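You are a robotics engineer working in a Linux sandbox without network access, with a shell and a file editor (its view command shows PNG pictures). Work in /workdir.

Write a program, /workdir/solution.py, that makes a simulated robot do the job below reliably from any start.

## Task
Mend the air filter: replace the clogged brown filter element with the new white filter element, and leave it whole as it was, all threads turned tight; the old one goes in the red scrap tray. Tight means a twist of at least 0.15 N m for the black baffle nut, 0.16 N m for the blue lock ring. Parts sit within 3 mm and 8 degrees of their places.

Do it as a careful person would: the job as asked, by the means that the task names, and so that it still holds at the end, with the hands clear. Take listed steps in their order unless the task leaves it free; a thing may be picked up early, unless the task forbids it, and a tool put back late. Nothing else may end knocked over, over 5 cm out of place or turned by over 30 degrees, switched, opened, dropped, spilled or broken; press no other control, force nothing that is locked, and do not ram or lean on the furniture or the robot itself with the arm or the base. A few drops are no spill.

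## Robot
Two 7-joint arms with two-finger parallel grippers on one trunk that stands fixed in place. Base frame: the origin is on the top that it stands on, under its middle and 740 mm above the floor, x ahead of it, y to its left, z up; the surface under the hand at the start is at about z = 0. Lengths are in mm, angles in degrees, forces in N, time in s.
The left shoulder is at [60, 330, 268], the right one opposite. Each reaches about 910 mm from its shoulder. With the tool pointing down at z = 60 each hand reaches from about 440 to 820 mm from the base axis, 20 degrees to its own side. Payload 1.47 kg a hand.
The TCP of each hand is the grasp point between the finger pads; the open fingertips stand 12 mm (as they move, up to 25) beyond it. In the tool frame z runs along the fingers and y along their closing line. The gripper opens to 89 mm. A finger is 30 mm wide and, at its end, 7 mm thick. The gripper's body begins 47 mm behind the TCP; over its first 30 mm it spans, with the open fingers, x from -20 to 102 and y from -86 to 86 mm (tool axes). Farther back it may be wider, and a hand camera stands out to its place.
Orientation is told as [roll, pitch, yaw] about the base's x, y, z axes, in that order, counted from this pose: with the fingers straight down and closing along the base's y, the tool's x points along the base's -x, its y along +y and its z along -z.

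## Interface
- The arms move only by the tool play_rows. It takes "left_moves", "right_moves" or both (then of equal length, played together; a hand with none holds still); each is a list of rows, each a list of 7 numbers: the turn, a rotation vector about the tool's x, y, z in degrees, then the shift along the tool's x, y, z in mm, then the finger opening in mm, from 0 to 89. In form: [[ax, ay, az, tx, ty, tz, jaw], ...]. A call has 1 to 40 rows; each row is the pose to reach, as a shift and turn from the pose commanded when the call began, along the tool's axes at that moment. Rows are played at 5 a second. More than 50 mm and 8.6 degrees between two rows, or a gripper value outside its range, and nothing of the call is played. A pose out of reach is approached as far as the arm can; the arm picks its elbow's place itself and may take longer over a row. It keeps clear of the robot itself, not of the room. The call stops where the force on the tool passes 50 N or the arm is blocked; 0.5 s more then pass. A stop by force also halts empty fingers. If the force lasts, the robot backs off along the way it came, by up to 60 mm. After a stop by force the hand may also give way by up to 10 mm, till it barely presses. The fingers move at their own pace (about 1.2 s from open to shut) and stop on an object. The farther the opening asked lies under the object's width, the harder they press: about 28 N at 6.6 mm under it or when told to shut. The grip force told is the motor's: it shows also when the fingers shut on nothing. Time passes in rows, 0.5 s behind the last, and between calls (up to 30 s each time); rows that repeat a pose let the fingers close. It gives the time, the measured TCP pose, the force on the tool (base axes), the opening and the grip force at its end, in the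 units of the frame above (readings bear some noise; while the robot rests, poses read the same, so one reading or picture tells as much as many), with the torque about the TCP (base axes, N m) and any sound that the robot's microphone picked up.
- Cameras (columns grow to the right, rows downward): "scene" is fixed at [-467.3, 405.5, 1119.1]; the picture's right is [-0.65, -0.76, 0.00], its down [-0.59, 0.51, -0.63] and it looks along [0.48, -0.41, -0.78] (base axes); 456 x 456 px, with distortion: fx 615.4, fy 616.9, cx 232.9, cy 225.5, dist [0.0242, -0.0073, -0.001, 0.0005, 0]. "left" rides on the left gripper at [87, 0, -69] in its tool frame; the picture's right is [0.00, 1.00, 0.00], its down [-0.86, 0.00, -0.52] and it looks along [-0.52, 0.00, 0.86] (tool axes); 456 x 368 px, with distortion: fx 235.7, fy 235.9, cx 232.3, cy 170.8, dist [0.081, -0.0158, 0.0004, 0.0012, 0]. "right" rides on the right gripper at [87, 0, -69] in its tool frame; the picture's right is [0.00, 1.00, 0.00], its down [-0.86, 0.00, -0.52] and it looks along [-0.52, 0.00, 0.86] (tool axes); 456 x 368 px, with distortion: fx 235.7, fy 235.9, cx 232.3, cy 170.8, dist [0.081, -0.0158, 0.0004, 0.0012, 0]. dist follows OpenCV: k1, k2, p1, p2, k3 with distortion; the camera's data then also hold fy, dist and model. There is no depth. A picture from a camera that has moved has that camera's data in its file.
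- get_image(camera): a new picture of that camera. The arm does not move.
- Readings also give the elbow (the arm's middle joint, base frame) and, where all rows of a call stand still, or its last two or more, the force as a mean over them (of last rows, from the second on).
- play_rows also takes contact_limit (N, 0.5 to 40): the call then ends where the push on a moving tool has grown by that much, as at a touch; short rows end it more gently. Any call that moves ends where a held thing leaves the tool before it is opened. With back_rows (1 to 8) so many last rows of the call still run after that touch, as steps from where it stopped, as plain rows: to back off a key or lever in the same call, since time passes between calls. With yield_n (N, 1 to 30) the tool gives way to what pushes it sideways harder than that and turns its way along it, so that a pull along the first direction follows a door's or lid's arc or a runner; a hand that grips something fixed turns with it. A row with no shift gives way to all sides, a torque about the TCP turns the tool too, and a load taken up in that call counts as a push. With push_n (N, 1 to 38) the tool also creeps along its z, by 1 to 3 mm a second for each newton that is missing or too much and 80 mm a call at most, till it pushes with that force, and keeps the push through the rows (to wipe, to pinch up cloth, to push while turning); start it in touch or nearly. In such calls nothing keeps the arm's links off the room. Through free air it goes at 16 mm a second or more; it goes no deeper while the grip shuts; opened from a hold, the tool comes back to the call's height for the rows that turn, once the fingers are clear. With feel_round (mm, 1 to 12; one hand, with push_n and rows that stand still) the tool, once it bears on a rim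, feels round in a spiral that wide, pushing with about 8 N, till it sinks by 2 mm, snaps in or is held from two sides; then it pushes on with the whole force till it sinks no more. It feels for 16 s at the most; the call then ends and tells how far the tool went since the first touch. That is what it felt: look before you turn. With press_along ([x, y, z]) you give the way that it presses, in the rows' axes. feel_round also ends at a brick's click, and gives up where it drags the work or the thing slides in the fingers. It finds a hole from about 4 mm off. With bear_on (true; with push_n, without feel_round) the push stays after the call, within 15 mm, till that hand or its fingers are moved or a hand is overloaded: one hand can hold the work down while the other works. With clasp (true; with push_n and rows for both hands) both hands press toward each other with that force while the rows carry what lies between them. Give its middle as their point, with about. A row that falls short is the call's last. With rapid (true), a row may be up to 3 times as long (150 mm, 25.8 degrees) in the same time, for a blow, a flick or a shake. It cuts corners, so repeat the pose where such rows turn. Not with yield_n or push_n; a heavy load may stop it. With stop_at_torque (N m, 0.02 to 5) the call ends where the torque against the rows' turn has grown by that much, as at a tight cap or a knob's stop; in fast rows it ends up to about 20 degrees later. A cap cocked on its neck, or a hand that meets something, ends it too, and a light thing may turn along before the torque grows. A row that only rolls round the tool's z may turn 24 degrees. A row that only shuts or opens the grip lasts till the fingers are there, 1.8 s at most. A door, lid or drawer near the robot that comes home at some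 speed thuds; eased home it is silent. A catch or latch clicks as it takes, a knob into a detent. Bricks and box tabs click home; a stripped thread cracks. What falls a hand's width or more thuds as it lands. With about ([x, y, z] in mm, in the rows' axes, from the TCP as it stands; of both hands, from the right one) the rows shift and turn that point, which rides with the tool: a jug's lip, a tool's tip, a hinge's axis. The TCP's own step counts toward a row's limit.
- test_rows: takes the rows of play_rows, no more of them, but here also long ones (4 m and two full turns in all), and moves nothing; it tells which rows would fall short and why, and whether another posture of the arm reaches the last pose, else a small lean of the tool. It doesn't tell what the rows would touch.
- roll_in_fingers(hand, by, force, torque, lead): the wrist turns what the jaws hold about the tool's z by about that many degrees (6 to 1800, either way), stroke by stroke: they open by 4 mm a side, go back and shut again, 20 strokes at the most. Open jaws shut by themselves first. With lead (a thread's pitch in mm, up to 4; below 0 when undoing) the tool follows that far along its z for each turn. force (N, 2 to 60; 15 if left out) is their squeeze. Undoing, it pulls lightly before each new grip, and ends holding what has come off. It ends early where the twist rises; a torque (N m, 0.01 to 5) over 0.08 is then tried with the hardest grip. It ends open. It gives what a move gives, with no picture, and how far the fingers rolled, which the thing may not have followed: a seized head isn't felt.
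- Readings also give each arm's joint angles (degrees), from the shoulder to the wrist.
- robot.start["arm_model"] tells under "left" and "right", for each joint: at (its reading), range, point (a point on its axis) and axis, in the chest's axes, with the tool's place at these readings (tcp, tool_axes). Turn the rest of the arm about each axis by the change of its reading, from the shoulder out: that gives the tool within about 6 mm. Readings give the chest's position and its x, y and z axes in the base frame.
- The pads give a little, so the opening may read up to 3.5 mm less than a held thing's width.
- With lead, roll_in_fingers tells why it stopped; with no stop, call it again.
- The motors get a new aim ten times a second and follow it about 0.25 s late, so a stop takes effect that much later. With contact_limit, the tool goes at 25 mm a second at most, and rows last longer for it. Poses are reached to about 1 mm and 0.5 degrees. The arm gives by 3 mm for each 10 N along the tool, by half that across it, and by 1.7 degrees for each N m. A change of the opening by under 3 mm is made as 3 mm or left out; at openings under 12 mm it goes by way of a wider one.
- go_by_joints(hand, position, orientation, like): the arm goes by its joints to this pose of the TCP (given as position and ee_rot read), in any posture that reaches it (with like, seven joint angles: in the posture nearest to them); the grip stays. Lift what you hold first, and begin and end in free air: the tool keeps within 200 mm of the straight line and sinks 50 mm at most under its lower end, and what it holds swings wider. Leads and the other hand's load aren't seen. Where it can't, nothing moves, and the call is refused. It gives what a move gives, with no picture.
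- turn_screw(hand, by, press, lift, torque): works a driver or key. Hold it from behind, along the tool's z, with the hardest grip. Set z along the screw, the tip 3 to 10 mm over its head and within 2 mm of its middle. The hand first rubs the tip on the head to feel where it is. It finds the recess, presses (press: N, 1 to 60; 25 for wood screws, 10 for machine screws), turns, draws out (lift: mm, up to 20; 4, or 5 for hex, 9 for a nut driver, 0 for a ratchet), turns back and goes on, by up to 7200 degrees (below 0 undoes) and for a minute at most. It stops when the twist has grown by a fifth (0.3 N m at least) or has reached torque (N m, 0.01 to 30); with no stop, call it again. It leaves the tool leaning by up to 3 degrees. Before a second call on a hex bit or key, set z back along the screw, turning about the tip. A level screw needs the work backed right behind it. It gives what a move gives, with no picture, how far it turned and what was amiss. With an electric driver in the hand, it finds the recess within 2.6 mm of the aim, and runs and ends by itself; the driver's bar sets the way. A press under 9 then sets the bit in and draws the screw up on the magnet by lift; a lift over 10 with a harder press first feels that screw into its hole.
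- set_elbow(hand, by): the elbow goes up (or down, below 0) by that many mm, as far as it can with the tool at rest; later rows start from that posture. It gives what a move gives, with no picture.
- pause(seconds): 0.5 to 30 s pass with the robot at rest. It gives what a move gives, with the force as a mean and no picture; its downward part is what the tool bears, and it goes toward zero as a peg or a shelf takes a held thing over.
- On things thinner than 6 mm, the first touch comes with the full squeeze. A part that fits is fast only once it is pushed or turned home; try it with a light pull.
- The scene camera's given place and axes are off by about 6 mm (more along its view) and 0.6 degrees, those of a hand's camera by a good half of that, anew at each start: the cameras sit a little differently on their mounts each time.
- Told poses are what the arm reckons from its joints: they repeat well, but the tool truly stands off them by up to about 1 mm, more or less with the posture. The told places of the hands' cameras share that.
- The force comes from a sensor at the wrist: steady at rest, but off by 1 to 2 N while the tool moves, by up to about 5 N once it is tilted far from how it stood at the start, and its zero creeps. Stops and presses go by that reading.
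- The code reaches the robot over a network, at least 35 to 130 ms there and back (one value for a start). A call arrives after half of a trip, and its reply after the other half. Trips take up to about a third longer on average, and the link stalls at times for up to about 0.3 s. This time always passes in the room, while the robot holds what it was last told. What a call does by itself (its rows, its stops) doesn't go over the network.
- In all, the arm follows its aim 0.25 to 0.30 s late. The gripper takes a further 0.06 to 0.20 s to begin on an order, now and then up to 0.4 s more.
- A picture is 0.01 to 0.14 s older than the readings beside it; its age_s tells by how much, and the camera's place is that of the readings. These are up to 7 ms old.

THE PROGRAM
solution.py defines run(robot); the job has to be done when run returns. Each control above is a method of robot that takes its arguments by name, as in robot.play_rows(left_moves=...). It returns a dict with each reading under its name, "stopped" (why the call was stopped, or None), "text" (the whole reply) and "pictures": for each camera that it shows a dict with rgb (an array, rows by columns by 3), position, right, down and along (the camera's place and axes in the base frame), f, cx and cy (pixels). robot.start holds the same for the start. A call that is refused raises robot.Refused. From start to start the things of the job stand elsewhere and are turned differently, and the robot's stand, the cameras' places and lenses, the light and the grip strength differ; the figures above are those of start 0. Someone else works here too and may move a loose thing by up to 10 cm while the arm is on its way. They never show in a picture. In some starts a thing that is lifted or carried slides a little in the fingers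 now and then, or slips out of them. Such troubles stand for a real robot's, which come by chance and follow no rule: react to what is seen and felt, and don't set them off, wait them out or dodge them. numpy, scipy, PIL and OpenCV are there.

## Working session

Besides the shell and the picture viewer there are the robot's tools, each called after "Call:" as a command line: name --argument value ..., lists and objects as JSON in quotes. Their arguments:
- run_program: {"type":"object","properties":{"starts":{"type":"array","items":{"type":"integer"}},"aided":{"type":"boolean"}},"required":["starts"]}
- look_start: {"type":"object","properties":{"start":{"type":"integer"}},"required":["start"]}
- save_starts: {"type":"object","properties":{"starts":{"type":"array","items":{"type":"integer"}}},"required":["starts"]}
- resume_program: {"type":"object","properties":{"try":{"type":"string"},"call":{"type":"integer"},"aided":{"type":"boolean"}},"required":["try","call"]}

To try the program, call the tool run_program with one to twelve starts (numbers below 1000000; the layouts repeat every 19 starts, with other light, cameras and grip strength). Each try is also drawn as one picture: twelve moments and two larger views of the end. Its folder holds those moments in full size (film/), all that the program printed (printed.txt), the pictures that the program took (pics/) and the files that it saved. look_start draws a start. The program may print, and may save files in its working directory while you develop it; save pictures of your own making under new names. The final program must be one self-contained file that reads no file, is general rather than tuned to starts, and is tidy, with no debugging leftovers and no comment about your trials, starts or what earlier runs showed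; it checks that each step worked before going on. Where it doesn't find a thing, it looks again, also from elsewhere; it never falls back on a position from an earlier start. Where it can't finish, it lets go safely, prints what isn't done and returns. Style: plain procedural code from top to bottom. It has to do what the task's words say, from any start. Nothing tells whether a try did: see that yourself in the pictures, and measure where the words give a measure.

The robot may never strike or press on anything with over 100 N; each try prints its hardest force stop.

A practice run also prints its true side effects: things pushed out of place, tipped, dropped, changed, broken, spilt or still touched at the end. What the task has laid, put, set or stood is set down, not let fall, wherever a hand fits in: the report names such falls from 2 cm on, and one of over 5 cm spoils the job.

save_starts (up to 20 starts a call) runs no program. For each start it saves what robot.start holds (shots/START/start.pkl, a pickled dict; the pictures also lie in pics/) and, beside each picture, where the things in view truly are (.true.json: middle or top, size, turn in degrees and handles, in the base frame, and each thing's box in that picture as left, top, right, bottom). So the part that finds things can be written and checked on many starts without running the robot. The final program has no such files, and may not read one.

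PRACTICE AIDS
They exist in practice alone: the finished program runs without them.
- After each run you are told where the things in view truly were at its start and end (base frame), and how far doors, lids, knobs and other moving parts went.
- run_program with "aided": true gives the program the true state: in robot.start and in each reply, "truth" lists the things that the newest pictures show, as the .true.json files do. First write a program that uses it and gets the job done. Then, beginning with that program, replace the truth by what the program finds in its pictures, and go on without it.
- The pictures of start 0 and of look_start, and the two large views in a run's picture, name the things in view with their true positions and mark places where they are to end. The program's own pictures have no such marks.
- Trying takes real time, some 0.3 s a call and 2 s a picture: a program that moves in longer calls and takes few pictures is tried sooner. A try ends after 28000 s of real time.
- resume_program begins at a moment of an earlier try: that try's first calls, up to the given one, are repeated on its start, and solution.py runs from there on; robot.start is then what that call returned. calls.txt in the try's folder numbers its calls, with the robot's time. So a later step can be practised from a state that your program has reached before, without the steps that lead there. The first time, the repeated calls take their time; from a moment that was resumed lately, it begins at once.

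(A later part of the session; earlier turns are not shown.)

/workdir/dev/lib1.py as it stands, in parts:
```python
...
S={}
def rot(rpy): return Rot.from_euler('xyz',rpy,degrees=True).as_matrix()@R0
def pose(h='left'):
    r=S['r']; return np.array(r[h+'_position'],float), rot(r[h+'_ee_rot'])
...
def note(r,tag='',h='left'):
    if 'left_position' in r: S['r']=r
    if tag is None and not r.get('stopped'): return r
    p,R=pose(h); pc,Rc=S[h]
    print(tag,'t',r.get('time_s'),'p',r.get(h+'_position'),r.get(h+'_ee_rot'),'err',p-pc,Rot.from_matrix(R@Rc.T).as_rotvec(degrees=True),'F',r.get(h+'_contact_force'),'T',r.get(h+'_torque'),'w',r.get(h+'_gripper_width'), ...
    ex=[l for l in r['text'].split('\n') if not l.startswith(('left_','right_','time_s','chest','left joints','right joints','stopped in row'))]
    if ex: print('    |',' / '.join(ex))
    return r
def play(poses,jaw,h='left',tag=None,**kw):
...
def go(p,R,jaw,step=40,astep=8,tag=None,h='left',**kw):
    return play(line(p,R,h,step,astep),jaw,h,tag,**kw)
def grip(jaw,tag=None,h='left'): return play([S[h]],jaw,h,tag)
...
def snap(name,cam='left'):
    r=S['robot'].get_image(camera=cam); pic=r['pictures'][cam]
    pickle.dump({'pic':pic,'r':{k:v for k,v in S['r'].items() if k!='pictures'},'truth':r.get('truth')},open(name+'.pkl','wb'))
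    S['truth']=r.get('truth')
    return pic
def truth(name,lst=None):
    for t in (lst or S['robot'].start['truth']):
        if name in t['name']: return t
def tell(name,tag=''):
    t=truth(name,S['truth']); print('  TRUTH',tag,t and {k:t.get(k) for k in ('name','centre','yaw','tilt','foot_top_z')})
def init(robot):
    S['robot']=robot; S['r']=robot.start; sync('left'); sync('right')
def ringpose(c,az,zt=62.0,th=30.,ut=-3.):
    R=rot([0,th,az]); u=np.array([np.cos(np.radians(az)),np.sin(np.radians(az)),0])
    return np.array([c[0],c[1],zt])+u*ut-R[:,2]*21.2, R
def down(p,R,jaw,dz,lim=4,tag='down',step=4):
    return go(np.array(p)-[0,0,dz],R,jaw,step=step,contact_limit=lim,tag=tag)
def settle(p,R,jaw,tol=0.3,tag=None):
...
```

Call:
resume_program --try "009_start0" --call 376 --aided true

```text
start 0: the program ran to its end; ended at 730 s after 63 calls; force stops 0; side effects: none; picture: runs/011_start0/film.png
truly, at the start (base frame, mm): new white filter element middle [247.0, -98.0, 18.0], turned -4.0 degrees; clear filter bowl middle [140.0, -120.0, 95.0], turned -90.0 degrees; grey bowl guard middle [140.0, -120.0, 90.0], turned -90.0 degrees; black baffle nut middle [140.0, -120.0, 95.0], turned -90.0 degrees; blue lock ring middle [140.0, -120.0, 61.0], turned -90.0 degrees; scrap top [144.0, 73.0, 4.0], turned -132.0 degrees; leaflet middle [420.0, -219.0, 133.0], turned -89.0 degrees; red scrap tray middle [144.0, 73.0, 18.0], turned -132.0 degrees
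truly, at the end (base frame, mm): new white filter element middle [140.0, -120.0, 70.0], turned -3.0 degrees; clear filter bowl middle [402.0, 171.0, 43.0], turned -91.0 degrees; grey bowl guard middle [329.0, 79.0, 29.0], turned -90.0 degrees; black baffle nut middle [140.0, -120.0, 95.0], turned 64.0 degrees; blue lock ring middle [299.0, 171.0, 8.0], turned -90.0 degrees; clogged brown filter element middle [151.0, 80.0, 22.0], turned 33.0 degrees; scrap top [144.0, 73.0, 4.0], turned -132.0 degrees; red scrap tray middle [144.0, 73.0, 18.0], turned -132.0 degrees; leaflet middle [421.0, -226.0, 133.0], turned -89.0 degrees
   nut yaw start 77.0
roll 0.2 t 657.4 p [140.2, -119.9, 114.6] [0.1, -0.1, -179.8] err [0.2 0.1 0.6] [-0.1  0.1  0.2] F [0.1, -0.4, -0.7] T [0.02, 0.01, -0.02] w 44.3 0.0 q  the twist at the wrist rose to the torque asked for
    | fingers rolled: 0.0 / strokes: 2 / stopped: the twist at the wrist rose to the torque asked for
   nut yaw 0.2 73.0
roll 0.3 t 678.0 p [140.1, -120.0, 113.8] [0.0, -0.2, 169.1] err [ 0.1  0.  -0.2] [  0.02   0.2  -10.9 ] F [0.0, -0.5, -0.4] T [0.05, -0.01, -0.02] w 43.7 0.1 q  the twist at the wrist rose to the torque asked for
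    | fingers rolled: 7.0 / strokes: 2 / stopped: the twist at the wrist rose to the torque asked for
   nut yaw 0.3 69.0
stop 0.2 4 t 685.4 p [140.0, -119.9, 114.1] [0.0, -0.3, 175.6] err [0.  0.1 0.1] [  0.32   0.17 115.6 ] F [-0.6, -0.5, -0.5] T [0.08, -0.01, -0.26] w 29.4 28.1 q  stopped in row 3 (left hand): the torque grew by the amount asked; the commanded pose is now the measured one
   nut yaw 0.2 69.0
stop 0.3 4 t 693.2 p [140.0, -120.1, 114.1] [0.0, 0.2, 174.5] err [ 0.  -0.1  0.1] [ -0.21  -0.11 114.5 ] F [-0.4, 0.8, 0.4] T [0.08, -0.05, -0.23] w 29.4 27.5 q  stopped in row 3 (left hand): the torque grew by the amount asked; the commanded pose is now the measured one
   nut yaw 0.3 69.0
stop 0.3 20 t 703.5 p [140.2, -120.0, 114.0] [0.0, 0.0, 170.8] err [0.2 0.  0. ] [  0.    0.  110.8] F [0.1, 0.0, -0.4] T [-0.03, 0.0, -0.16] w 29.1 27.9 q  stopped in row 2 (left hand): the torque grew by the amount asked; the commanded pose is now the measured one
   nut yaw 0.3 67.0
stop 0.45 20 t 714.9 p [140.2, -120.0, 113.5] [0.1, 0.0, 89.9] err [ 0.2  0.  -0.5] [ 0.03  0.1  29.9 ] F [0.5, -0.8, -0.2] T [0.07, 0.05, -0.18] w 29.4 27.2 q  stopped in row 6 (left hand): the torque grew by the amount asked; the commanded pose is now the measured one
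   nut yaw 0.45 64.0
stop 0.6 8 t 728.8 p [140.1, -119.9, 113.4] [-0.1, 0.0, 60.9] err [ 0.1  0.1 -0.6] [-0.05 -0.09  0.9 ] F [0.3, 0.0, -0.2] T [0.04, 0.03, 0.27] w 29.4 28.0 q  
   nut yaw 0.6 64.0
```

```bash
cd /workdir; tail -1 runs/011_start0/calls.txt; cat > dev/e10.py <<'E'
def run(robot):
    init(robot)
    c=np.array([140,-120,0.]); R=rot([0,0,0])
    go(c+[0,0,200],rot([0,0,60]),60); go(c+[0,0,200],R,60)
    s=np.array([402,171,0.]); go(s+[0,0,200],R,60); go(s+[0,0,63],R,60); settle(s+[0,0,63],R,60); grip(32,'bowl grip')
    go(s+[0,0,190],R,32); go(c+[0,0,190],R,32); snap('bowlover'); tell('bowl'); go(c+[0,0,170],R,32); settle(c+[0,0,170],R,32,tag='s')
    down(*S['left'],32,62,tag='bowl down'); snap('bowldown'); tell('bowl'); grip(60); go(c+[0,0,200],R,60); snap('bowlleft'); tell('bowl')
    s=np.array([329,79,0.]); R2=rot([0,0,90]); go(s+[0,0,200],R2,65); go(s+[0,0,55],R2,65); settle(s+[0,0,55],R2,65); grip(39,'guard grip')
    go(s+[0,0,205],R2,39); go(c+[0,0,205],R,39); snap('guardover'); tell('guard'); go(c+[0,0,195],R,39); settle(c+[0,0,195],R,39,tag='s')
    down(*S['left'],39,85,tag='guard down'); snap('guarddown'); tell('guard'); grip(65); go(c+[0,0,200],R,65); snap('guardleft'); tell('guard'); tell('bowl')
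    s=(299,171); go([250,50,220],R,75); go(*ringpose(s,70,170),75); go(*ringpose(s,70,40),75); snap('ringabove'); go(*ringpose(s,70,9.5),75); settle(*ringpose(s,70,9.5),75); grip(50,'ring grip')
    go(*ringpose(s,70,160),50); go(*ringpose(c,70,160),50); settle(*ringpose(c,70,160),50,tag='s'); snap('ringover'); tell('ring')
    down(*S['left'],50,100,tag='ring down'); snap('ringdown'); tell('ring')
    z=pose()[0][2]-21.2*np.cos(np.radians(30))-.8
    for k in range(12):
        go(*ringpose(c,70,z),50)
        r=play([ringpose(c,70-a,z-a/180) for a in np.linspace(8,80,10)],50,tag='turn',stop_at_torque=0.2); z-=80/180
        snap(f'r{k+1}'); tell('ring')
        if r['stopped']: break
        grip(68); play([ringpose(c,a,z) for a in np.linspace(-2,70,10)],68); settle(*ringpose(c,70,z),68); grip(50)
    grip(68)
    for T in (0.2,0.3,0.4):
        go(*ringpose(c,S['r']['left_ee_rot'][2],z),68); play([ringpose(c,a,z) for a in np.linspace(S['r']['left_ee_rot'][2],70,12)[1:]],68); settle(*ringpose(c,70,z),68); grip(50)
        r=play([ringpose(c,70-a,z) for a in np.linspace(2,60,30)],50,tag=f'tight {T}',stop_at_torque=T); grip(68); snap('t'); tell('ring')
    go(*ringpose(c,S['r']['left_ee_rot'][2],180),68)
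E
cat dev/lib1.py dev/e10.py > solution.py
```

```text
439 730.1 s play_rows
```

Call:
resume_program --try "011_start0" --call 439 --aided true

```text
start 0: the program ran to its end; ended at 982 s after 194 calls; force stops 0; side effects: none; picture: runs/012_start0/film.png
truly, at the start (base frame, mm): new white filter element middle [247.0, -98.0, 18.0], turned -4.0 degrees; clear filter bowl middle [140.0, -120.0, 95.0], turned -90.0 degrees; grey bowl guard middle [140.0, -120.0, 90.0], turned -90.0 degrees; black baffle nut middle [140.0, -120.0, 95.0], turned -90.0 degrees; blue lock ring middle [140.0, -120.0, 61.0], turned -90.0 degrees; scrap top [144.0, 73.0, 4.0], turned -132.0 degrees; leaflet middle [420.0, -219.0, 133.0], turned -89.0 degrees; red scrap tray middle [144.0, 73.0, 18.0], turned -132.0 degrees
truly, at the end (base frame, mm): clear filter bowl middle [140.0, -120.0, 95.0], turned -96.0 degrees; grey bowl guard middle [140.0, -120.0, 90.0], turned 180.0 degrees; black baffle nut middle [140.0, -120.0, 95.0], turned 64.0 degrees; blue lock ring middle [140.0, -120.0, 65.0], turned -167.0 degrees; clogged brown filter element middle [151.0, 80.0, 22.0], turned 33.0 degrees; scrap top [144.0, 73.0, 4.0], turned -132.0 degrees; red scrap tray middle [144.0, 73.0, 18.0], turned -132.0 degrees; leaflet middle [421.0, -226.0, 133.0], turned -89.0 degrees
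2, 30.1, -9.9] err [-0.08 -0.08 -0.09] [-0.15  0.13  0.2 ] F [-0.3, -0.6, -0.5] T [0.06, -0.01, -0.06] w 49.9 0.1 q  
  TRUTH  {'name': 'blue lock ring', 'centre': [140.0, -120.0, 65.0], 'yaw': -167.0, 'tilt': 0, 'foot_top_z': [57.0, 73.0]}
turn t 883.7 p [147.3, -121.2, 130.8] [0.1, 30.1, -10.0] err [-0.18  0.12  0.46] [ 0.1   0.08 -0.05] F [-0.3, -0.5, -0.4] T [0.03, -0.01, -0.04] w 49.9 0.2 q  
  TRUTH  {'name': 'blue lock ring', 'centre': [140.0, -120.0, 65.0], 'yaw': -167.0, 'tilt': 0, 'foot_top_z': [57.0, 73.0]}
turn t 895.5 p [147.4, -120.9, 130.6] [-0.5, 30.2, -10.2] err [-0.08  0.42  0.7 ] [-0.39  0.27  0.05] F [0.1, -0.4, -0.4] T [0.02, 0.04, -0.05] w 49.9 0.1 q  
  TRUTH  {'name': 'blue lock ring', 'centre': [140.0, -120.0, 65.0], 'yaw': -167.0, 'tilt': 0, 'foot_top_z': [57.0, 73.0]}
turn t 907.2 p [147.9, -121.5, 130.3] [-0.1, 29.8, -10.1] err [ 0.42 -0.18  0.84] [-0.12 -0.18 -0.05] F [-0.1, -0.7, -0.3] T [0.07, 0.03, -0.08] w 49.9 0.0 q  
  TRUTH  {'name': 'blue lock ring', 'centre': [140.0, -120.0, 65.0], 'yaw': -167.0, 'tilt': 0, 'foot_top_z': [57.0, 73.0]}
turn t 917.5 p [146.8, -120.8, 129.1] [0.0, 30.0, -10.3] err [-0.68  0.52  0.09] [ 0.  -0.  -0.3] F [-0.1, -0.6, -0.4] T [0.04, 0.02, -0.06] w 49.9 0.1 q  
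  TRUTH  {'name': 'blue lock ring', 'centre': [140.0, -120.0, 65.0], 'yaw': -167.0, 'tilt': 0, 'foot_top_z': [57.0, 73.0]}
turn t 929.6 p [148.1, -120.5, 129.2] [-0.1, 29.6, -9.9] err [0.62 0.82 0.63] [-0.15 -0.38  0.15] F [0.4, -0.2, -0.6] T [0.01, 0.1, -0.03] w 49.9 0.0 q  
  TRUTH  {'name': 'blue lock ring', 'centre': [140.0, -120.0, 65.0], 'yaw': -167.0, 'tilt': 0, 'foot_top_z': [57.0, 73.0]}
tight 0.2 t 952.4 p [147.4, -118.7, 128.4] [0.0, 29.9, 10.0] err [-0.08 -0.02 -0.17] [ 0.02 -0.1  -0.  ] F [0.1, -0.4, -0.4] T [0.01, 0.04, -0.05] w 49.9 0.1 q  
  TRUTH  {'name': 'blue lock ring', 'centre': [140.0, -120.0, 65.0], 'yaw': -167.0, 'tilt': 0, 'foot_top_z': [57.0, 73.0]}
tight 0.3 t 966.6 p [147.4, -118.7, 128.1] [0.1, 29.9, 10.0] err [-0.08 -0.02 -0.47] [ 0.1  -0.08 -0.05] F [0.0, -0.6, -0.5] T [0.04, 0.06, -0.07] w 49.9 0.1 q  
  TRUTH  {'name': 'blue lock ring', 'centre': [140.0, -120.0, 65.0], 'yaw': -167.0, 'tilt': 0, 'foot_top_z': [57.0, 73.0]}
tight 0.4 t 979.3 p [147.5, -118.4, 128.1] [0.1, 29.9, 10.1] err [ 0.02  0.28 -0.47] [ 0.1  -0.08  0.05] F [0.1, -0.4, -0.4] T [0.01, 0.07, -0.04] w 49.9 0.0 q  
  TRUTH  {'name': 'blue lock ring', 'centre': [140.0, -120.0, 65.0], 'yaw': -167.0, 'tilt': 0, 'foot_top_z': [57.0, 73.0]}
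```

```bash
cd /workdir; d=$(ls -d runs/* | tail -1); head -n 24 $d/printed.txt | cut -c1-170; tail -1 $d/calls.txt
```

```text
bowl grip t 742.7 p [401.8, 171.4, 62.5] [0.1, 0.1, 0.1] err [-0.2  0.4 -0.5] [0.1 0.1 0.1] F [0.3, -0.3, -0.1] T [0.03, 0.03, -0.02] w 38.8 27.1 q  
  TRUTH  {'name': 'clear filter bowl', 'centre': [140.0, -120.0, 169.0], 'yaw': -91.0, 'tilt': 0, 'foot_top_z': [126.0, 212.0]}
s settled 1 [-0.1  0.   0. ]
bowl down t 753.7 p [140.5, -120.7, 116.0] [0.1, 0.0, 0.1] err [ 0.5 -0.7  8. ] [0.1 0.  0.1] F [-0.1, -0.3, 0.3] T [0.07, -0.01, 0.0] w 38.8 26.5 q  stopped in row 16 (l
  TRUTH  {'name': 'clear filter bowl', 'centre': [141.0, -121.0, 95.0], 'yaw': -96.0, 'tilt': 0, 'foot_top_z': [52.0, 138.0]}
  TRUTH  {'name': 'clear filter bowl', 'centre': [141.0, -121.0, 95.0], 'yaw': -96.0, 'tilt': 0, 'foot_top_z': [52.0, 138.0]}
guard grip t 765.8 p [327.9, 79.1, 54.3] [-0.3, 0.0, 90.1] err [-1.1  0.1 -0.7] [ 0.  -0.3  0.1] F [-0.1, -0.5, -0.6] T [0.03, -0.01, -0.01] w 44.0 16.3 q  
  TRUTH  {'name': 'grey bowl guard', 'centre': [138.0, -120.0, 178.0], 'yaw': -180.0, 'tilt': 0, 'foot_top_z': [149.0, 208.0]}
s settled 3 [ 0.2  0.  -0.3]
guard down t 777.0 p [139.9, -119.5, 164.9] [0.2, 0.0, 0.2] err [-0.1  0.5 54.9] [0.2 0.  0.2] F [0.1, -0.4, -1.2] T [0.06, 0.01, -0.01] w 44.0 16.1 q  stopped in row 10 
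  TRUTH  {'name': 'grey bowl guard', 'centre': [139.0, -120.0, 140.0], 'yaw': -180.0, 'tilt': 3, 'foot_top_z': [109.0, 170.0]}
  TRUTH  {'name': 'grey bowl guard', 'centre': [140.0, -119.0, 90.0], 'yaw': -179.0, 'tilt': 0, 'foot_top_z': [61.0, 119.0]}
  TRUTH  {'name': 'clear filter bowl', 'centre': [140.0, -120.0, 95.0], 'yaw': -96.0, 'tilt': 0, 'foot_top_z': [52.0, 138.0]}
ring grip t 791.0 p [301.6, 178.1, 27.5] [0.2, 30.1, 70.1] err [ 0.   -0.04 -0.36] [-0.03  0.2  -0.  ] F [0.1, -0.2, -0.4] T [-0.04, 0.04, -0.02] w 58.0 27.0 q  
s settled 1 [-0.2   0.24 -0.14]
  TRUTH  {'name': 'blue lock ring', 'centre': [140.0, -120.0, 159.0], 'yaw': -90.0, 'tilt': 0, 'foot_top_z': [151.0, 167.0]}
ring down t 800.5 p [142.2, -113.4, 134.7] [-0.2, 30.1, 70.1] err [-0.4  -0.54 56.34] [-0.15 -0.13  0.2 ] F [-0.3, -0.4, -0.4] T [-0.01, -0.03, -0.01] w 58.0 27.1 q  stop
  TRUTH  {'name': 'blue lock ring', 'centre': [140.0, -120.0, 115.0], 'yaw': -90.0, 'tilt': 11, 'foot_top_z': [100.0, 130.0]}
turn t 804.0 p [148.4, -121.3, 132.9] [0.2, 30.4, -10.1] err [ 0.92  0.02 -0.56] [ 0.24  0.36 -0.2 ] F [0.0, -0.5, -0.4] T [0.04, 0.03, -0.05] w 58.0 26.7 q  
  TRUTH  {'name': 'blue lock ring', 'centre': [142.0, -120.0, 114.0], 'yaw': -170.0, 'tilt': 11, 'foot_top_z': [99.0, 129.0]}
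turn t 815.5 p [147.0, -121.6, 132.7] [0.0, 30.1, -10.2] err [-0.48 -0.28 -0.31] [ 0.02  0.1  -0.2 ] F [-0.3, -0.6, -0.2] T [0.04, -0.01, -0.05] w 49.9 0.1 q  
  TRUTH  {'name': 'blue lock ring', 'centre': [140.0, -120.0, 65.0], 'yaw': -167.0, 'tilt': 0, 'foot_top_z': [57.0, 73.0]}
turn t 827.2 p [147.7, -121.2, 132.0] [-0.2, 30.1, -10.1] err [ 0.22  0.12 -0.57] [-0.15  0.13  0.  ] F [-0.1, -0.5, -0.6] T [0.05, 0.04, -0.06] w 49.9 0.0 q  
  TRUTH  {'name': 'blue lock ring', 'centre': [140.0, -120.0, 65.0], 'yaw': -167.0, 'tilt': 0, 'foot_top_z': [57.0, 73.0]}
633 981.6 s play_rows
```

```bash
cd /workdir; sed -n 78,84p runs/005_start0/calls.txt; cat > dev/e11.py <<'E'
def run(robot):
    init(robot)
    c=np.array([140,-120,0.]); R=rot([0,0,0])
    snap('a'); tell('ring')
    grip(70); snap('a'); tell('ring')
    go(*ringpose(c,70,170),70); go(c+[0,0,190],R,70); go(c+[0,0,112],R,70); settle(c+[0,0,112],R,70); grip(37,'guard grip')
    for dz in (3,6,10,30,60,100): go(c+[0,0,112+dz],R,37,step=3,contact_limit=5,tag='lift')
    snap('up'); tell('guard'); tell('ring'); tell('bowl')
    s=np.array([300,120,0.]); go(s+[0,0,212],R,37); snap('over'); go(s+[0,0,70],R,37); down(*S['left'],37,24,step=2,tag='guard down'); snap('down'); tell('guard'); tell('ring')
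    grip(70); go(s+[0,0,130],R,70); snap('left'); tell('guard'); tell('ring')
    go(s+[0,0,51],R,70); settle(s+[0,0,51],R,70); grip(37); go(s+[0,0,212],R,37); go(c+[0,0,212],R,37); snap('back'); tell('guard'); tell('ring')
    go(c+[0,0,190],R,37); settle(c+[0,0,190],R,37)
    down(*S['left'],37,85,step=3,tag='guard down'); snap('on'); tell('guard'); tell('ring'); grip(70); go(c+[0,0,190],R,70); snap('onleft'); tell('guard'); tell('ring')
    go(*ringpose(c,70,170),70); z=66; go(*ringpose(c,70,z),70); settle(*ringpose(c,70,z),70); grip(50)
    for k in range(12):
        go(*ringpose(c,70,z-.5),50)
        r=play([ringpose(c,70-a,z-.5-a/180) for a in np.linspace(8,80,10)],50,tag='turn',stop_at_torque=0.2); z-=80/180
        snap(f'r{k+1}'); tell('ring')
        if r['stopped']: break
        grip(68); play([ringpose(c,a,z) for a in np.linspace(-2,70,10)],68); settle(*ringpose(c,70,z),68); grip(50)
    grip(68)
    for T in (0.2,0.3,0.4):
        go(*ringpose(c,S['r']['left_ee_rot'][2],z),68); play([ringpose(c,a,z) for a in np.linspace(S['r']['left_ee_rot'][2],70,12)[1:]],68); settle(*ringpose(c,70,z),68); grip(50)
        r=play([ringpose(c,70-a,z) for a in np.linspace(2,60,30)],50,tag=f'tight {T}',stop_at_torque=T); grip(68); snap('t'); tell('ring')
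    go(*ringpose(c,S['r']['left_ee_rot'][2],180),68)
E
cat dev/lib1.py dev/e11.py > solution.py
```

```text
78 110.8 s play_rows
79 111.6 s play_rows
80 113.5 s play_rows
81 116.1 s play_rows
82 117.3 s play_rows
83 117.4 s get_image
84 118.4 s play_rows
```

Call:
resume_program --try "005_start0" --call 81 --aided true

```text
start 0: the program ran to its end; ended at 368 s after 200 calls; force stops 0; side effects: none; picture: runs/013_start0/film.png
truly, at the start (base frame, mm): new white filter element middle [247.0, -98.0, 18.0], turned -4.0 degrees; clear filter bowl middle [140.0, -120.0, 95.0], turned -90.0 degrees; grey bowl guard middle [140.0, -120.0, 90.0], turned -90.0 degrees; black baffle nut middle [140.0, -120.0, 95.0], turned -90.0 degrees; blue lock ring middle [140.0, -120.0, 61.0], turned -90.0 degrees; scrap top [144.0, 73.0, 4.0], turned -132.0 degrees; leaflet middle [420.0, -219.0, 133.0], turned -89.0 degrees; red scrap tray middle [144.0, 73.0, 18.0], turned -132.0 degrees
truly, at the end (base frame, mm): new white filter element middle [247.0, -98.0, 18.0], turned -4.0 degrees; clear filter bowl middle [140.0, -120.0, 95.0], turned -90.0 degrees; grey bowl guard middle [299.0, 114.0, 29.0], turned -91.0 degrees; black baffle nut middle [140.0, -120.0, 95.0], turned -90.0 degrees; blue lock ring middle [300.0, 115.0, 8.0], turned -92.0 degrees; clogged brown filter element middle [140.0, -120.0, 70.0], turned -90.0 degrees; scrap top [144.0, 73.0, 4.0], turned -132.0 degrees; red scrap tray middle [144.0, 73.0, 18.0], turned -132.0 degrees; leaflet middle [420.0, -219.0, 133.0], turned -89.0 degrees
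251.0 p [146.8, -120.6, 80.8] [-0.1, 30.1, -10.0] err [-0.68  0.72  0.05] [-0.07  0.11  0.05] F [0.0, -0.5, -0.2] T [0.04, 0.01, -0.04] w 49.6 0.1 q  
  TRUTH  {'name': 'blue lock ring', 'centre': [300.0, 115.0, 8.0], 'yaw': -92.0, 'tilt': 0, 'foot_top_z': [0.0, 16.0]}
turn t 262.7 p [147.7, -120.9, 80.0] [0.0, 30.3, -10.1] err [ 0.22  0.42 -0.3 ] [ 0.05  0.3  -0.1 ] F [0.3, -2.0, 0.0] T [-0.01, -0.02, -0.02] w 49.9 0.9 q  
  TRUTH  {'name': 'blue lock ring', 'centre': [300.0, 115.0, 8.0], 'yaw': -92.0, 'tilt': 0, 'foot_top_z': [0.0, 16.0]}
turn t 273.7 p [147.6, -120.9, 80.0] [-0.3, 29.6, -10.1] err [0.12 0.42 0.14] [-0.33 -0.35  0.05] F [-0.1, -0.3, 0.0] T [0.03, -0.03, -0.03] w 49.9 0.0 q  
  TRUTH  {'name': 'blue lock ring', 'centre': [300.0, 115.0, 8.0], 'yaw': -92.0, 'tilt': 0, 'foot_top_z': [0.0, 16.0]}
turn t 285.5 p [149.0, -121.2, 79.1] [-0.3, 30.0, -10.0] err [ 1.52  0.12 -0.32] [-0.26  0.05  0.15] F [-0.2, -0.3, -0.3] T [0.04, -0.02, -0.03] w 49.9 0.1 q  
  TRUTH  {'name': 'blue lock ring', 'centre': [300.0, 115.0, 8.0], 'yaw': -92.0, 'tilt': 0, 'foot_top_z': [0.0, 16.0]}
turn t 297.4 p [148.5, -121.7, 79.8] [-0.3, 30.0, -10.2] err [ 1.02 -0.38  0.83] [-0.26  0.05 -0.05] F [0.0, -0.4, -0.4] T [0.03, 0.03, -0.04] w 49.9 0.0 q  
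  TRUTH  {'name': 'blue lock ring', 'centre': [300.0, 115.0, 8.0], 'yaw': -92.0, 'tilt': 0, 'foot_top_z': [0.0, 16.0]}
turn t 309.1 p [147.7, -121.3, 78.4] [0.0, 30.0, -10.2] err [ 0.22  0.02 -0.13] [-0.  -0.  -0.2] F [-0.4, -0.6, -0.2] T [0.07, -0.02, -0.06] w 49.9 0.2 q  
  TRUTH  {'name': 'blue lock ring', 'centre': [300.0, 115.0, 8.0], 'yaw': -92.0, 'tilt': 0, 'foot_top_z': [0.0, 16.0]}
tight 0.2 t 333.3 p [146.9, -118.3, 78.9] [-0.1, 30.0, 10.1] err [-0.58  0.38 -0.13] [-0.09 -0.02  0.15] F [-0.2, -0.6, -0.2] T [0.05, -0.02, -0.05] w 49.9 0.1 q  
  TRUTH  {'name': 'blue lock ring', 'centre': [300.0, 115.0, 8.0], 'yaw': -92.0, 'tilt': 0, 'foot_top_z': [0.0, 16.0]}
tight 0.3 t 349.2 p [148.3, -118.1, 78.8] [-0.4, 30.2, 9.9] err [ 0.82  0.58 -0.23] [-0.38  0.14  0.1 ] F [-0.2, -0.4, -0.2] T [0.03, -0.01, -0.03] w 49.9 0.1 q  
  TRUTH  {'name': 'blue lock ring', 'centre': [300.0, 115.0, 8.0], 'yaw': -92.0, 'tilt': 0, 'foot_top_z': [0.0, 16.0]}
tight 0.4 t 365.4 p [147.8, -118.3, 78.4] [-0.2, 29.7, 9.8] err [ 0.32  0.38 -0.63] [-0.12 -0.33 -0.1 ] F [-0.2, -0.5, -0.1] T [0.05, -0.03, -0.05] w 49.9 0.0 q  
  TRUTH  {'name': 'blue lock ring', 'centre': [300.0, 115.0, 8.0], 'yaw': -92.0, 'tilt': 0, 'foot_top_z': [0.0, 16.0]}
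```

```bash
cd /workdir; d=$(ls -d runs/* | tail -1); head -n 30 $d/printed.txt | cut -c1-170; tail -1 $d/calls.txt
```

```text
  TRUTH  {'name': 'blue lock ring', 'centre': [140.0, -120.0, 65.0], 'yaw': -90.0, 'tilt': 0, 'foot_top_z': [57.0, 73.0]}
  TRUTH  {'name': 'blue lock ring', 'centre': [140.0, -120.0, 65.0], 'yaw': -90.0, 'tilt': 0, 'foot_top_z': [57.0, 73.0]}
guard grip t 125.2 p [140.0, -120.0, 112.0] [0.0, -0.1, 0.1] err [0. 0. 0.] [ 0.  -0.1  0.1] F [-0.3, -0.2, 0.0] T [0.02, -0.05, 0.0] w 45.0 26.8 q  
lift t 126.2 p [139.7, -119.9, 115.1] [0.0, -0.1, 0.1] err [-0.3  0.1  0.1] [ 0.  -0.1  0.1] F [-0.1, -0.2, -0.7] T [0.01, -0.02, -0.02] w 45.0 27.1 q  
lift t 127.0 p [139.9, -120.1, 118.1] [-0.1, -0.1, 0.1] err [-0.1 -0.1  0.1] [-0.1 -0.1  0.1] F [-0.1, -0.5, -0.8] T [0.05, -0.02, -0.01] w 45.0 27.4 q  
lift t 128.0 p [140.1, -120.0, 122.3] [0.0, -0.1, 0.1] err [0.1 0.  0.3] [ 0.  -0.1  0.1] F [0.2, -0.5, -0.8] T [0.05, 0.05, -0.02] w 45.0 27.2 q  
lift t 130.0 p [140.2, -120.2, 141.8] [0.0, -0.1, 0.1] err [ 0.2 -0.2 -0.2] [ 0.  -0.1  0.1] F [0.1, -0.5, -0.8] T [0.06, 0.02, -0.01] w 45.0 26.6 q  
lift t 133.3 p [140.0, -119.7, 171.2] [0.0, -0.1, 0.1] err [ 0.   0.3 -0.8] [ 0.  -0.1  0.1] F [0.2, -0.4, -0.6] T [0.05, 0.01, -0.01] w 45.0 27.2 q  
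lift t 136.8 p [140.0, -119.7, 211.0] [0.0, -0.1, 0.1] err [ 0.   0.3 -1. ] [ 0.  -0.1  0.1] F [0.1, -0.6, -0.9] T [0.08, 0.01, -0.02] w 45.0 26.5 q  
  TRUTH  {'name': 'grey bowl guard', 'centre': [140.0, -119.0, 189.0], 'yaw': -90.0, 'tilt': 0, 'foot_top_z': [160.0, 218.0]}
  TRUTH  {'name': 'blue lock ring', 'centre': [140.0, -120.0, 160.0], 'yaw': -90.0, 'tilt': 0, 'foot_top_z': [152.0, 168.0]}
  TRUTH  {'name': 'clear filter bowl', 'centre': [140.0, -120.0, 95.0], 'yaw': -90.0, 'tilt': 0, 'foot_top_z': [52.0, 138.0]}
guard down t 144.1 p [301.1, 119.0, 50.9] [0.0, -0.1, 0.1] err [ 1.1 -1.   4.9] [ 0.  -0.1  0.1] F [-0.1, -0.7, 0.5] T [0.08, -0.01, -0.01] w 45.0 26.8 q  stopped in row 
  TRUTH  {'name': 'grey bowl guard', 'centre': [301.0, 119.0, 29.0], 'yaw': -90.0, 'tilt': 0, 'foot_top_z': [0.0, 58.0]}
  TRUTH  {'name': 'blue lock ring', 'centre': [301.0, 119.0, 8.0], 'yaw': -90.0, 'tilt': 0, 'foot_top_z': [0.0, 16.0]}
  TRUTH  {'name': 'grey bowl guard', 'centre': [301.0, 119.0, 29.0], 'yaw': -90.0, 'tilt': 0, 'foot_top_z': [0.0, 58.0]}
  TRUTH  {'name': 'blue lock ring', 'centre': [301.0, 119.0, 8.0], 'yaw': -90.0, 'tilt': 0, 'foot_top_z': [0.0, 16.0]}
None t 155.1 p [299.1, 119.7, 178.8] [0.3, 0.3, 0.2] err [ -0.9  -0.3 -33.2] [0.3 0.3 0.2] F [0.1, -0.7, -0.6] T [0.11, 0.01, -0.03] w 36.3 0.1 q  stopped in row 5 (left 
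    stopped in row 5 (left hand): the held thing left the tool; the commanded pose is now the measured one
  TRUTH  {'name': 'grey bowl guard', 'centre': [299.0, 114.0, 29.0], 'yaw': -91.0, 'tilt': 0, 'foot_top_z': [0.0, 58.0]}
  TRUTH  {'name': 'blue lock ring', 'centre': [300.0, 115.0, 8.0], 'yaw': -92.0, 'tilt': 0, 'foot_top_z': [0.0, 16.0]}
guard down t 166.0 p [139.8, -120.1, 139.0] [0.1, 0.1, 0.1] err [-0.2 -0.1 34. ] [0.1 0.1 0.1] F [-0.1, -0.7, -0.4] T [0.09, -0.02, -0.02] w 37.5 1.6 q  stopped in row 20
  TRUTH  {'name': 'grey bowl guard', 'centre': [299.0, 114.0, 29.0], 'yaw': -91.0, 'tilt': 0, 'foot_top_z': [0.0, 58.0]}
  TRUTH  {'name': 'blue lock ring', 'centre': [300.0, 115.0, 8.0], 'yaw': -92.0, 'tilt': 0, 'foot_top_z': [0.0, 16.0]}
  TRUTH  {'name': 'grey bowl guard', 'centre': [299.0, 114.0, 29.0], 'yaw': -91.0, 'tilt': 0, 'foot_top_z': [0.0, 58.0]}
  TRUTH  {'name': 'blue lock ring', 'centre': [300.0, 115.0, 8.0], 'yaw': -92.0, 'tilt': 0, 'foot_top_z': [0.0, 16.0]}
turn t 180.4 p [147.6, -121.0, 82.6] [0.0, 30.0, -9.8] err [ 0.12  0.32 -0.82] [0.  0.  0.2] F [0.0, -0.5, 0.1] T [0.05, 0.0, -0.05] w 50.5 0.1 q  
  TRUTH  {'name': 'blue lock ring', 'centre': [300.0, 115.0, 8.0], 'yaw': -92.0, 'tilt': 0, 'foot_top_z': [0.0, 16.0]}
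turn t 192.3 p [147.6, -120.6, 83.3] [0.0, 30.0, -10.2] err [0.12 0.72 0.33] [-0.  -0.  -0.2] F [-0.1, -0.7, 0.0] T [0.08, -0.01, -0.06] w 50.5 0.1 q  
  TRUTH  {'name': 'blue lock ring', 'centre': [300.0, 115.0, 8.0], 'yaw': -92.0, 'tilt': 0, 'foot_top_z': [0.0, 16.0]}
281 367.9 s play_rows
```

```bash
cd /workdir; cat > dev/e12.py <<'E'
def path(p,yaw,pitch,jaw,step=40,astep=8,**kw):
    p0,y0,t0=S['c']; p=np.array(p,float)
    n=int(max(1,np.ceil(np.linalg.norm(p-p0)/step),np.ceil(np.hypot(yaw-y0,pitch-t0)/astep)))
    r=play([(p0+(p-p0)*k/n,rot([0,t0+(pitch-t0)*k/n,y0+(yaw-y0)*k/n])) for k in range(1,n+1)],jaw,**kw)
    S['c']=(S['left'][0],yaw,pitch); return r
def test(poses):
    p0,Rc=S['left']
    rows=[[*map(float,Rot.from_matrix(Rc.T@R).as_rotvec(degrees=True)),*map(float,Rc.T@(p-p0)),60.] for (p,R) in poses]
    r=S['robot'].test_rows(left_moves=rows); return r
def run(robot):
    init(robot); S['c']=(S['left'][0],0,0)
    c=np.array(truth('ring')['centre'][:2]+[0.])
    go([330,-560,420],rot([0,0,-30]),89,h='right'); go([150,-740,400],rot([0,0,-80]),89,h='right',tag='right'); print(S['r']['right_joint angles'])
    z=S['c'][0][2]
    path([300,0,max(z,330)],0,0,89); path([300,-130,380],0,30,89); snap('survey0')
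    path([400,110,380],0,30,89,tag='sv'); snap('survey1')
    k=0
    for yaw,pitch,off,z in ((0,0,0,170),(0,30,10,175),(70,30,10,175),(90,0,0,230),(180,0,0,170),(135,0,40,200)):
        R=rot([0,pitch,yaw]); path(c+[0,0,z]+R[:,1]*off,yaw,pitch,89); snap(f'cal{k}'); k+=1
    path(c+[0,0,200],90,0,89)
    for lo,hi in ((90,-70),(90,270)):
        r=test([(c+[0,0,114],rot([0,0,90]))]+[(c+[0,0,114],rot([0,0,y])) for y in np.linspace(lo,hi,int(abs(hi-lo)/10)+1)[1:]]); print('nut',lo,hi,r['text'][:420]); 
    print(list(r.keys()))
    path(c+[0,0,200],30,30,89)
    for lo,hi in ((30,-70),(30,150)):
        r=test([ringpose(c,y) for y in np.linspace(lo,hi,int(abs(hi-lo)/10)+1)]); print('ring',lo,hi,r['text'][:420])
    snap('scene','scene')
    path(c+[0,0,170],0,0,89)
    if abs(c[1]+120)<1:
        for ax in range(3):
            out=[]
            for d in list(np.arange(0,1.6,.25))+list(np.arange(1.25,-1.6,-.25))+list(np.arange(-1.25,.1,.25)):
                q=c+[0,0,170]; q[ax]+=d; play([(q,rot([0,0,0]))],89); out.append(round(pose()[0][ax]-(c+[0,0,170])[ax],1))
            print(ax,' '.join(map(str,out)))
E
cat dev/lib1.py dev/e12.py > solution.py
```

```text
(no output)
```

Call:
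run_program --starts '[8,6,4,9]' --aided true

```text
start 8: the program crashed; ended at 17 s after 16 calls; force stops 0; side effects: none; picture: runs/014_start8/film.png
truly, at the start (base frame, mm): new white filter element middle [137.0, -54.0, 18.0], turned -65.0 degrees; clear filter bowl middle [140.0, -220.0, 95.0], turned -90.0 degrees; grey bowl guard middle [140.0, -220.0, 90.0], turned -90.0 degrees; black baffle nut middle [140.0, -220.0, 95.0], turned -90.0 degrees; blue lock ring middle [140.0, -220.0, 61.0], turned -90.0 degrees; scrap top [244.0, 218.0, 4.0], turned -134.0 degrees; leaflet middle [392.0, -267.0, 133.0], turned -79.0 degrees
truly, at the end (base frame, mm): new white filter element middle [137.0, -54.0, 18.0], turned -65.0 degrees; clear filter bowl middle [140.0, -220.0, 95.0], turned -90.0 degrees; grey bowl guard middle [140.0, -220.0, 90.0], turned -90.0 degrees; black baffle nut middle [140.0, -220.0, 95.0], turned -90.0 degrees; blue lock ring middle [140.0, -220.0, 61.0], turned -90.0 degrees; scrap top [244.0, 218.0, 4.0], turned -134.0 degrees; leaflet middle [392.0, -267.0, 133.0], turned -79.0 degrees
right t 3.5 p [149.9, -740.1, 400.1] [0.1, 0.1, -80.2] err [-0.1 -0.1  0.1] [ 0.12 -0.08 -0.2 ] F [0.0, 0.2, -0.4] T [-0.03, 0.0, 0.0] w 88.8 0.1 q  
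    | head pan, tilt: [-2.2, 67.7]
[-122.6, -12.8, 38.4, 98.8, 8.0, 91.4, 175.4]
sv t 8.2 p [399.6, 110.2, 380.5] [-0.1, 29.9, 0.1] err [-0.4  0.2  0.5] [-0.09 -0.1   0.15] F [-0.4, -0.4, 0.0] T [0.07, -0.06, -0.05] w 88.8 0.1 q  
    | head pan, tilt: [-2.2, 67.7]
    head pan, tilt: [-2.2, 67.7]
Traceback (most recent call last):
  File "solution.py", line 84, in run
    R=rot([0,pitch,yaw]); path(c+[0,0,z]+R[:,1]*off,yaw,pitch,89); snap(f'cal{k}'); k+=1
                          ~~~~^^^^^^^^^^^^^^^^^^^^^^^^^^^^^^^^^^^
  File "solution.py", line 69, in path
    r=play([(p0+(p-p0)*k/n,rot([0,t0+(pitch-t0)*k/n,y0+(yaw-y0)*k/n])) for k in range(1,n+1)],jaw,**kw)
  File "solution.py", line 24, in play
    r=S['robot'].play_rows(**{h+'_moves':rows},**kw)
Refused: row 1 steps farther than a row can; nothing moved

start 6: the program ran to its end; ended at 33 s after 27 calls; force stops 0; side effects: none; picture: runs/014_start6/film.png
truly, at the start (base frame, mm): new white filter element middle [180.0, 49.0, 18.0], turned 54.0 degrees; clear filter bowl middle [190.0, -70.0, 95.0], turned -90.0 degrees; grey bowl guard middle [190.0, -70.0, 90.0], turned -90.0 degrees; black baffle nut middle [190.0, -70.0, 95.0], turned -90.0 degrees; blue lock ring middle [190.0, -70.0, 61.0], turned -90.0 degrees; scrap top [339.0, 263.0, 4.0], turned -94.0 degrees; leaflet middle [453.0, -180.0, 133.0], turned -77.0 degrees; red scrap tray middle [339.0, 263.0, 18.0], turned -94.0 degrees
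truly, at the end (base frame, mm): new white filter element middle [180.0, 49.0, 18.0], turned 54.0 degrees; clear filter bowl middle [190.0, -70.0, 95.0], turned -90.0 degrees; grey bowl guard middle [190.0, -70.0, 90.0], turned -90.0 degrees; black baffle nut middle [190.0, -70.0, 95.0], turned -90.0 degrees; blue lock ring middle [190.0, -70.0, 61.0], turned -90.0 degrees; clogged brown filter element middle [190.0, -70.0, 70.0], turned -90.0 degrees; scrap top [339.0, 263.0, 4.0], turned -94.0 degrees; leaflet middle [453.0, -180.0, 133.0], turned -77.0 degrees; red scrap tray middle [339.0, 263.0, 18.0], turned -94.0 degrees
right t 5.1 p [149.6, -740.4, 399.1] [0.0, 0.1, -79.9] err [-0.4 -0.4 -0.9] [0.1  0.02 0.1 ] F [0.5, 0.4, 0.2] T [-0.08, 0.08, 0.0] w 88.8 0.0 q  
[18.4, -42.4, -60.6, 96.3, -37.3, 104.4, -145.1]
sv t 12.1 p [399.8, 109.9, 379.4] [-0.2, 29.9, -0.1] err [-0.2 -0.1 -0.6] [-0.17 -0.1  -0.  ] F [0.1, 0.1, -0.1] T [0.01, 0.04, -0.02] w 88.8 0.1 q  
nut 90 -70 every row is in reach
nut 90 270 every row is in reach
['stopped', 'text', 'every row is in reach', 'truth', 'pictures']
ring 30 -70 every row is in reach
ring 30 150 every row is in reach

start 4: the program ran to its end; ended at 89 s after 102 calls; force stops 0; side effects: none; picture: runs/014_start4/film.png
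truly, at the start (base frame, mm): new white filter element middle [228.0, -177.0, 18.0], turned -44.0 degrees; clear filter bowl middle [140.0, -120.0, 95.0], turned -90.0 degrees; grey bowl guard middle [140.0, -120.0, 90.0], turned -90.0 degrees; black baffle nut middle [140.0, -120.0, 95.0], turned -90.0 degrees; blue lock ring middle [140.0, -120.0, 61.0], turned -90.0 degrees; scrap top [419.0, 114.0, 4.0], turned -69.0 degrees; leaflet middle [411.0, -233.0, 133.0], turned -103.0 degrees; red scrap tray middle [419.0, 114.0, 18.0], turned -69.0 degrees
truly, at the end (base frame, mm): new white filter element middle [228.0, -177.0, 18.0], turned -44.0 degrees; clear filter bowl middle [140.0, -120.0, 95.0], turned -90.0 degrees; grey bowl guard middle [140.0, -120.0, 90.0], turned -90.0 degrees; black baffle nut middle [140.0, -120.0, 95.0], turned -90.0 degrees; blue lock ring middle [140.0, -120.0, 61.0], turned -90.0 degrees; clogged brown filter element middle [140.0, -120.0, 70.0], turned -90.0 degrees; scrap top [419.0, 114.0, 4.0], turned -69.0 degrees; leaflet middle [411.0, -233.0, 133.0], turned -103.0 degrees; red scrap tray middle [419.0, 114.0, 18.0], turned -69.0 degrees
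right t 4.9 p [151.3, -740.0, 400.4] [0.1, -0.1, -79.8] err [1.3 0.  0.4] [-0.08 -0.12  0.2 ] F [0.0, -0.1, -0.1] T [0.02, -0.01, 0.01] w 88.8 0.1 q  
[32.1, -58.2, -54.6, 94.1, -51.0, 116.8, -133.9]
sv t 10.1 p [399.5, 110.6, 380.3] [0.0, 30.0, 0.0] err [-0.5  0.6  0.3] [0. 0. 0.] F [0.0, 0.1, 0.0] T [-0.02, 0.0, 0.01] w 88.8 0.0 q  
nut 90 -70 every row is in reach
nut 90 270 every row is in reach
['stopped', 'text', 'every row is in reach', 'truth', 'pictures']
ring 30 -70 every row is in reach
ring 30 150 every row is in reach
0 -0.2 -0.2 -0.2 1.0 0.8 0.8 0.8 0.8 0.8 0.9 0.8 0.0 0.1 0.1 0.1 0.1 -1.4 -1.3 -1.3 -1.3 -1.3 -1.3 0.3 0.1 0.1
1 0.0 0.0 0.0 1.0 1.0 1.0 1.0 1.0 1.0 1.0 1.0 0.1 0.1 0.1 0.1 0.1 0.1 -1.0 -1.0 -1.0 -1.0 -1.0 0.0 0.0 0.0
2 -0.8 -0.8 0.4 0.4 0.4 0.4 0.4 0.4 0.4 0.4 0.4 0.4 -0.6 -0.5 -0.5 -0.5 -0.5 -1.5 -1.5 -1.5 -1.5 -0.6 -0.6 -0.6 -0.6

start 9: the program crashed; ended at 23 s after 20 calls; force stops 0; side effects: none; picture: runs/014_start9/film.png
truly, at the start (base frame, mm): new white filter element middle [235.0, 55.0, 18.0], turned -58.0 degrees; clear filter bowl middle [190.0, -220.0, 95.0], turned -90.0 degrees; grey bowl guard middle [190.0, -220.0, 90.0], turned -90.0 degrees; black baffle nut middle [190.0, -220.0, 95.0], turned -90.0 degrees; blue lock ring middle [190.0, -220.0, 61.0], turned -90.0 degrees; scrap top [264.0, 210.0, 4.0], turned -75.0 degrees; leaflet middle [450.0, -302.0, 133.0], turned -94.0 degrees; foam crash pad middle [530.0, 300.0, 10.0], turned -89.0 degrees
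truly, at the end (base frame, mm): new white filter element middle [235.0, 55.0, 18.0], turned -58.0 degrees; clear filter bowl middle [190.0, -220.0, 95.0], turned -90.0 degrees; grey bowl guard middle [190.0, -220.0, 90.0], turned -90.0 degrees; black baffle nut middle [190.0, -220.0, 95.0], turned -90.0 degrees; blue lock ring middle [190.0, -220.0, 61.0], turned -90.0 degrees; clogged brown filter element middle [190.0, -220.0, 70.0], turned -90.0 degrees; scrap top [264.0, 210.0, 4.0], turned -75.0 degrees; leaflet middle [450.0, -302.0, 133.0], turned -94.0 degrees
right t 3.5 p [150.1, -740.6, 400.4] [0.2, 0.1, -80.2] err [ 0.1 -0.6  0.4] [ 0.13 -0.18 -0.2 ] F [0.0, 0.3, 0.1] T [-0.05, 0.0, 0.0] w 88.7 0.1 q  
    | head pan, tilt: [3.1, 59.2]
[-122.2, -12.6, 38.1, 98.6, 7.9, 91.4, 175.6]
sv t 9.1 p [399.4, 110.3, 380.0] [-0.1, 29.8, 0.1] err [-0.6  0.3  0. ] [-0.09 -0.2   0.15] F [1.1, -0.5, 0.4] T [0.08, 0.15, -0.05] w 88.7 0.1 q  
    | head pan, tilt: [3.1, 59.2]
    head pan, tilt: [3.1, 59.2]
Traceback (most recent call last):
  File "solution.py", line 85, in run
    path(c+[0,0,200],90,0,89)
    ~~~~^^^^^^^^^^^^^^^^^^^^^
  File "solution.py", line 69, in path
    r=play([(p0+(p-p0)*k/n,rot([0,t0+(pitch-t0)*k/n,y0+(yaw-y0)*k/n])) for k in range(1,n+1)],jaw,**kw)
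  File "solution.py", line 24, in play
    r=S['robot'].play_rows(**{h+'_moves':rows},**kw)
Refused: row 1 steps farther than a row can; nothing moved
```

```bash
cd /workdir; ls runs | tail -4
```

```text
014_start4
014_start6
014_start8
014_start9
```

```bash
cd /workdir; python3 - <<'E'
s=open('dev/e12.py').read()
head=s[:s.index('def run')]
open('dev/lib2.py','w').write(open('dev/lib1.py').read().replace("'stopped in row'))]","'stopped in row','head pan'))]")+head)
E
cat > dev/e13.py <<'E'
def ok(poses):
    t=test(poses)['text']; return 'every row is in reach' in t, t
def run(robot):
    init(robot); S['c']=(S['left'][0],0,0)
    c=np.array(truth('ring')['centre'][:2]+[0.])
    go([330,-560,450],rot([0,0,0]),89,h='right')
    z=S['c'][0][2]
    path([260,-60,max(z,330)],0,0,89); path([260,-120,230],0,0,89)
    for h in (-50,-90,-130):
        p=[60+420*np.cos(np.radians(h)),-330+420*np.sin(np.radians(h)),420]
        r=robot.go_by_joints(hand='right',position=p,orientation=[0,0,0],like=[h,0,0,90,0,90,h+180]); S['r']=r; print(h,r['right_joint angles'],r['right_elbow'])
        snap(f'sc{h}','scene')
        out=[]; msg=None
        for y in range(-60,271,15):
            o,t=ok([(np.array([260,-120,230.]),rot([0,0,a])) for a in np.linspace(0,y,4)[1:]]+[(c+[0,0,200],rot([0,0,y])),(c+[0,0,96],rot([0,0,y]))]); out.append(str(y) if o else '.'); msg=msg if o else t
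        print(' vert',' '.join(out)); print(msg)
        out=[]
        for y in range(-60,151,15):
            o,t=ok([(np.array([260,-120,230.]),rot([0,30,a])) for a in np.linspace(0,y,4)[1:]]+[ringpose(c,y,170),ringpose(c,y)]); out.append(str(y) if o else '.')
        print(' ring',' '.join(out))
    b=np.array([250,-150,200.]); path(b,0,0,89); R=rot([0,0,0])
    rng=np.random.default_rng(0)
    for st in (1.,2.,4.):
        out=[]
        for k in range(12):
            d=np.array([*rng.uniform(-.5,.5,2),-st*(k+1)]); play([(b+d,R)],89); out.append(pose()[0]-b-d)
        print(st,np.round(np.array(out).T,1)); go(b,R,89)
E
cat dev/lib2.py dev/e13.py > solution.py
```

```text
(no output)
```

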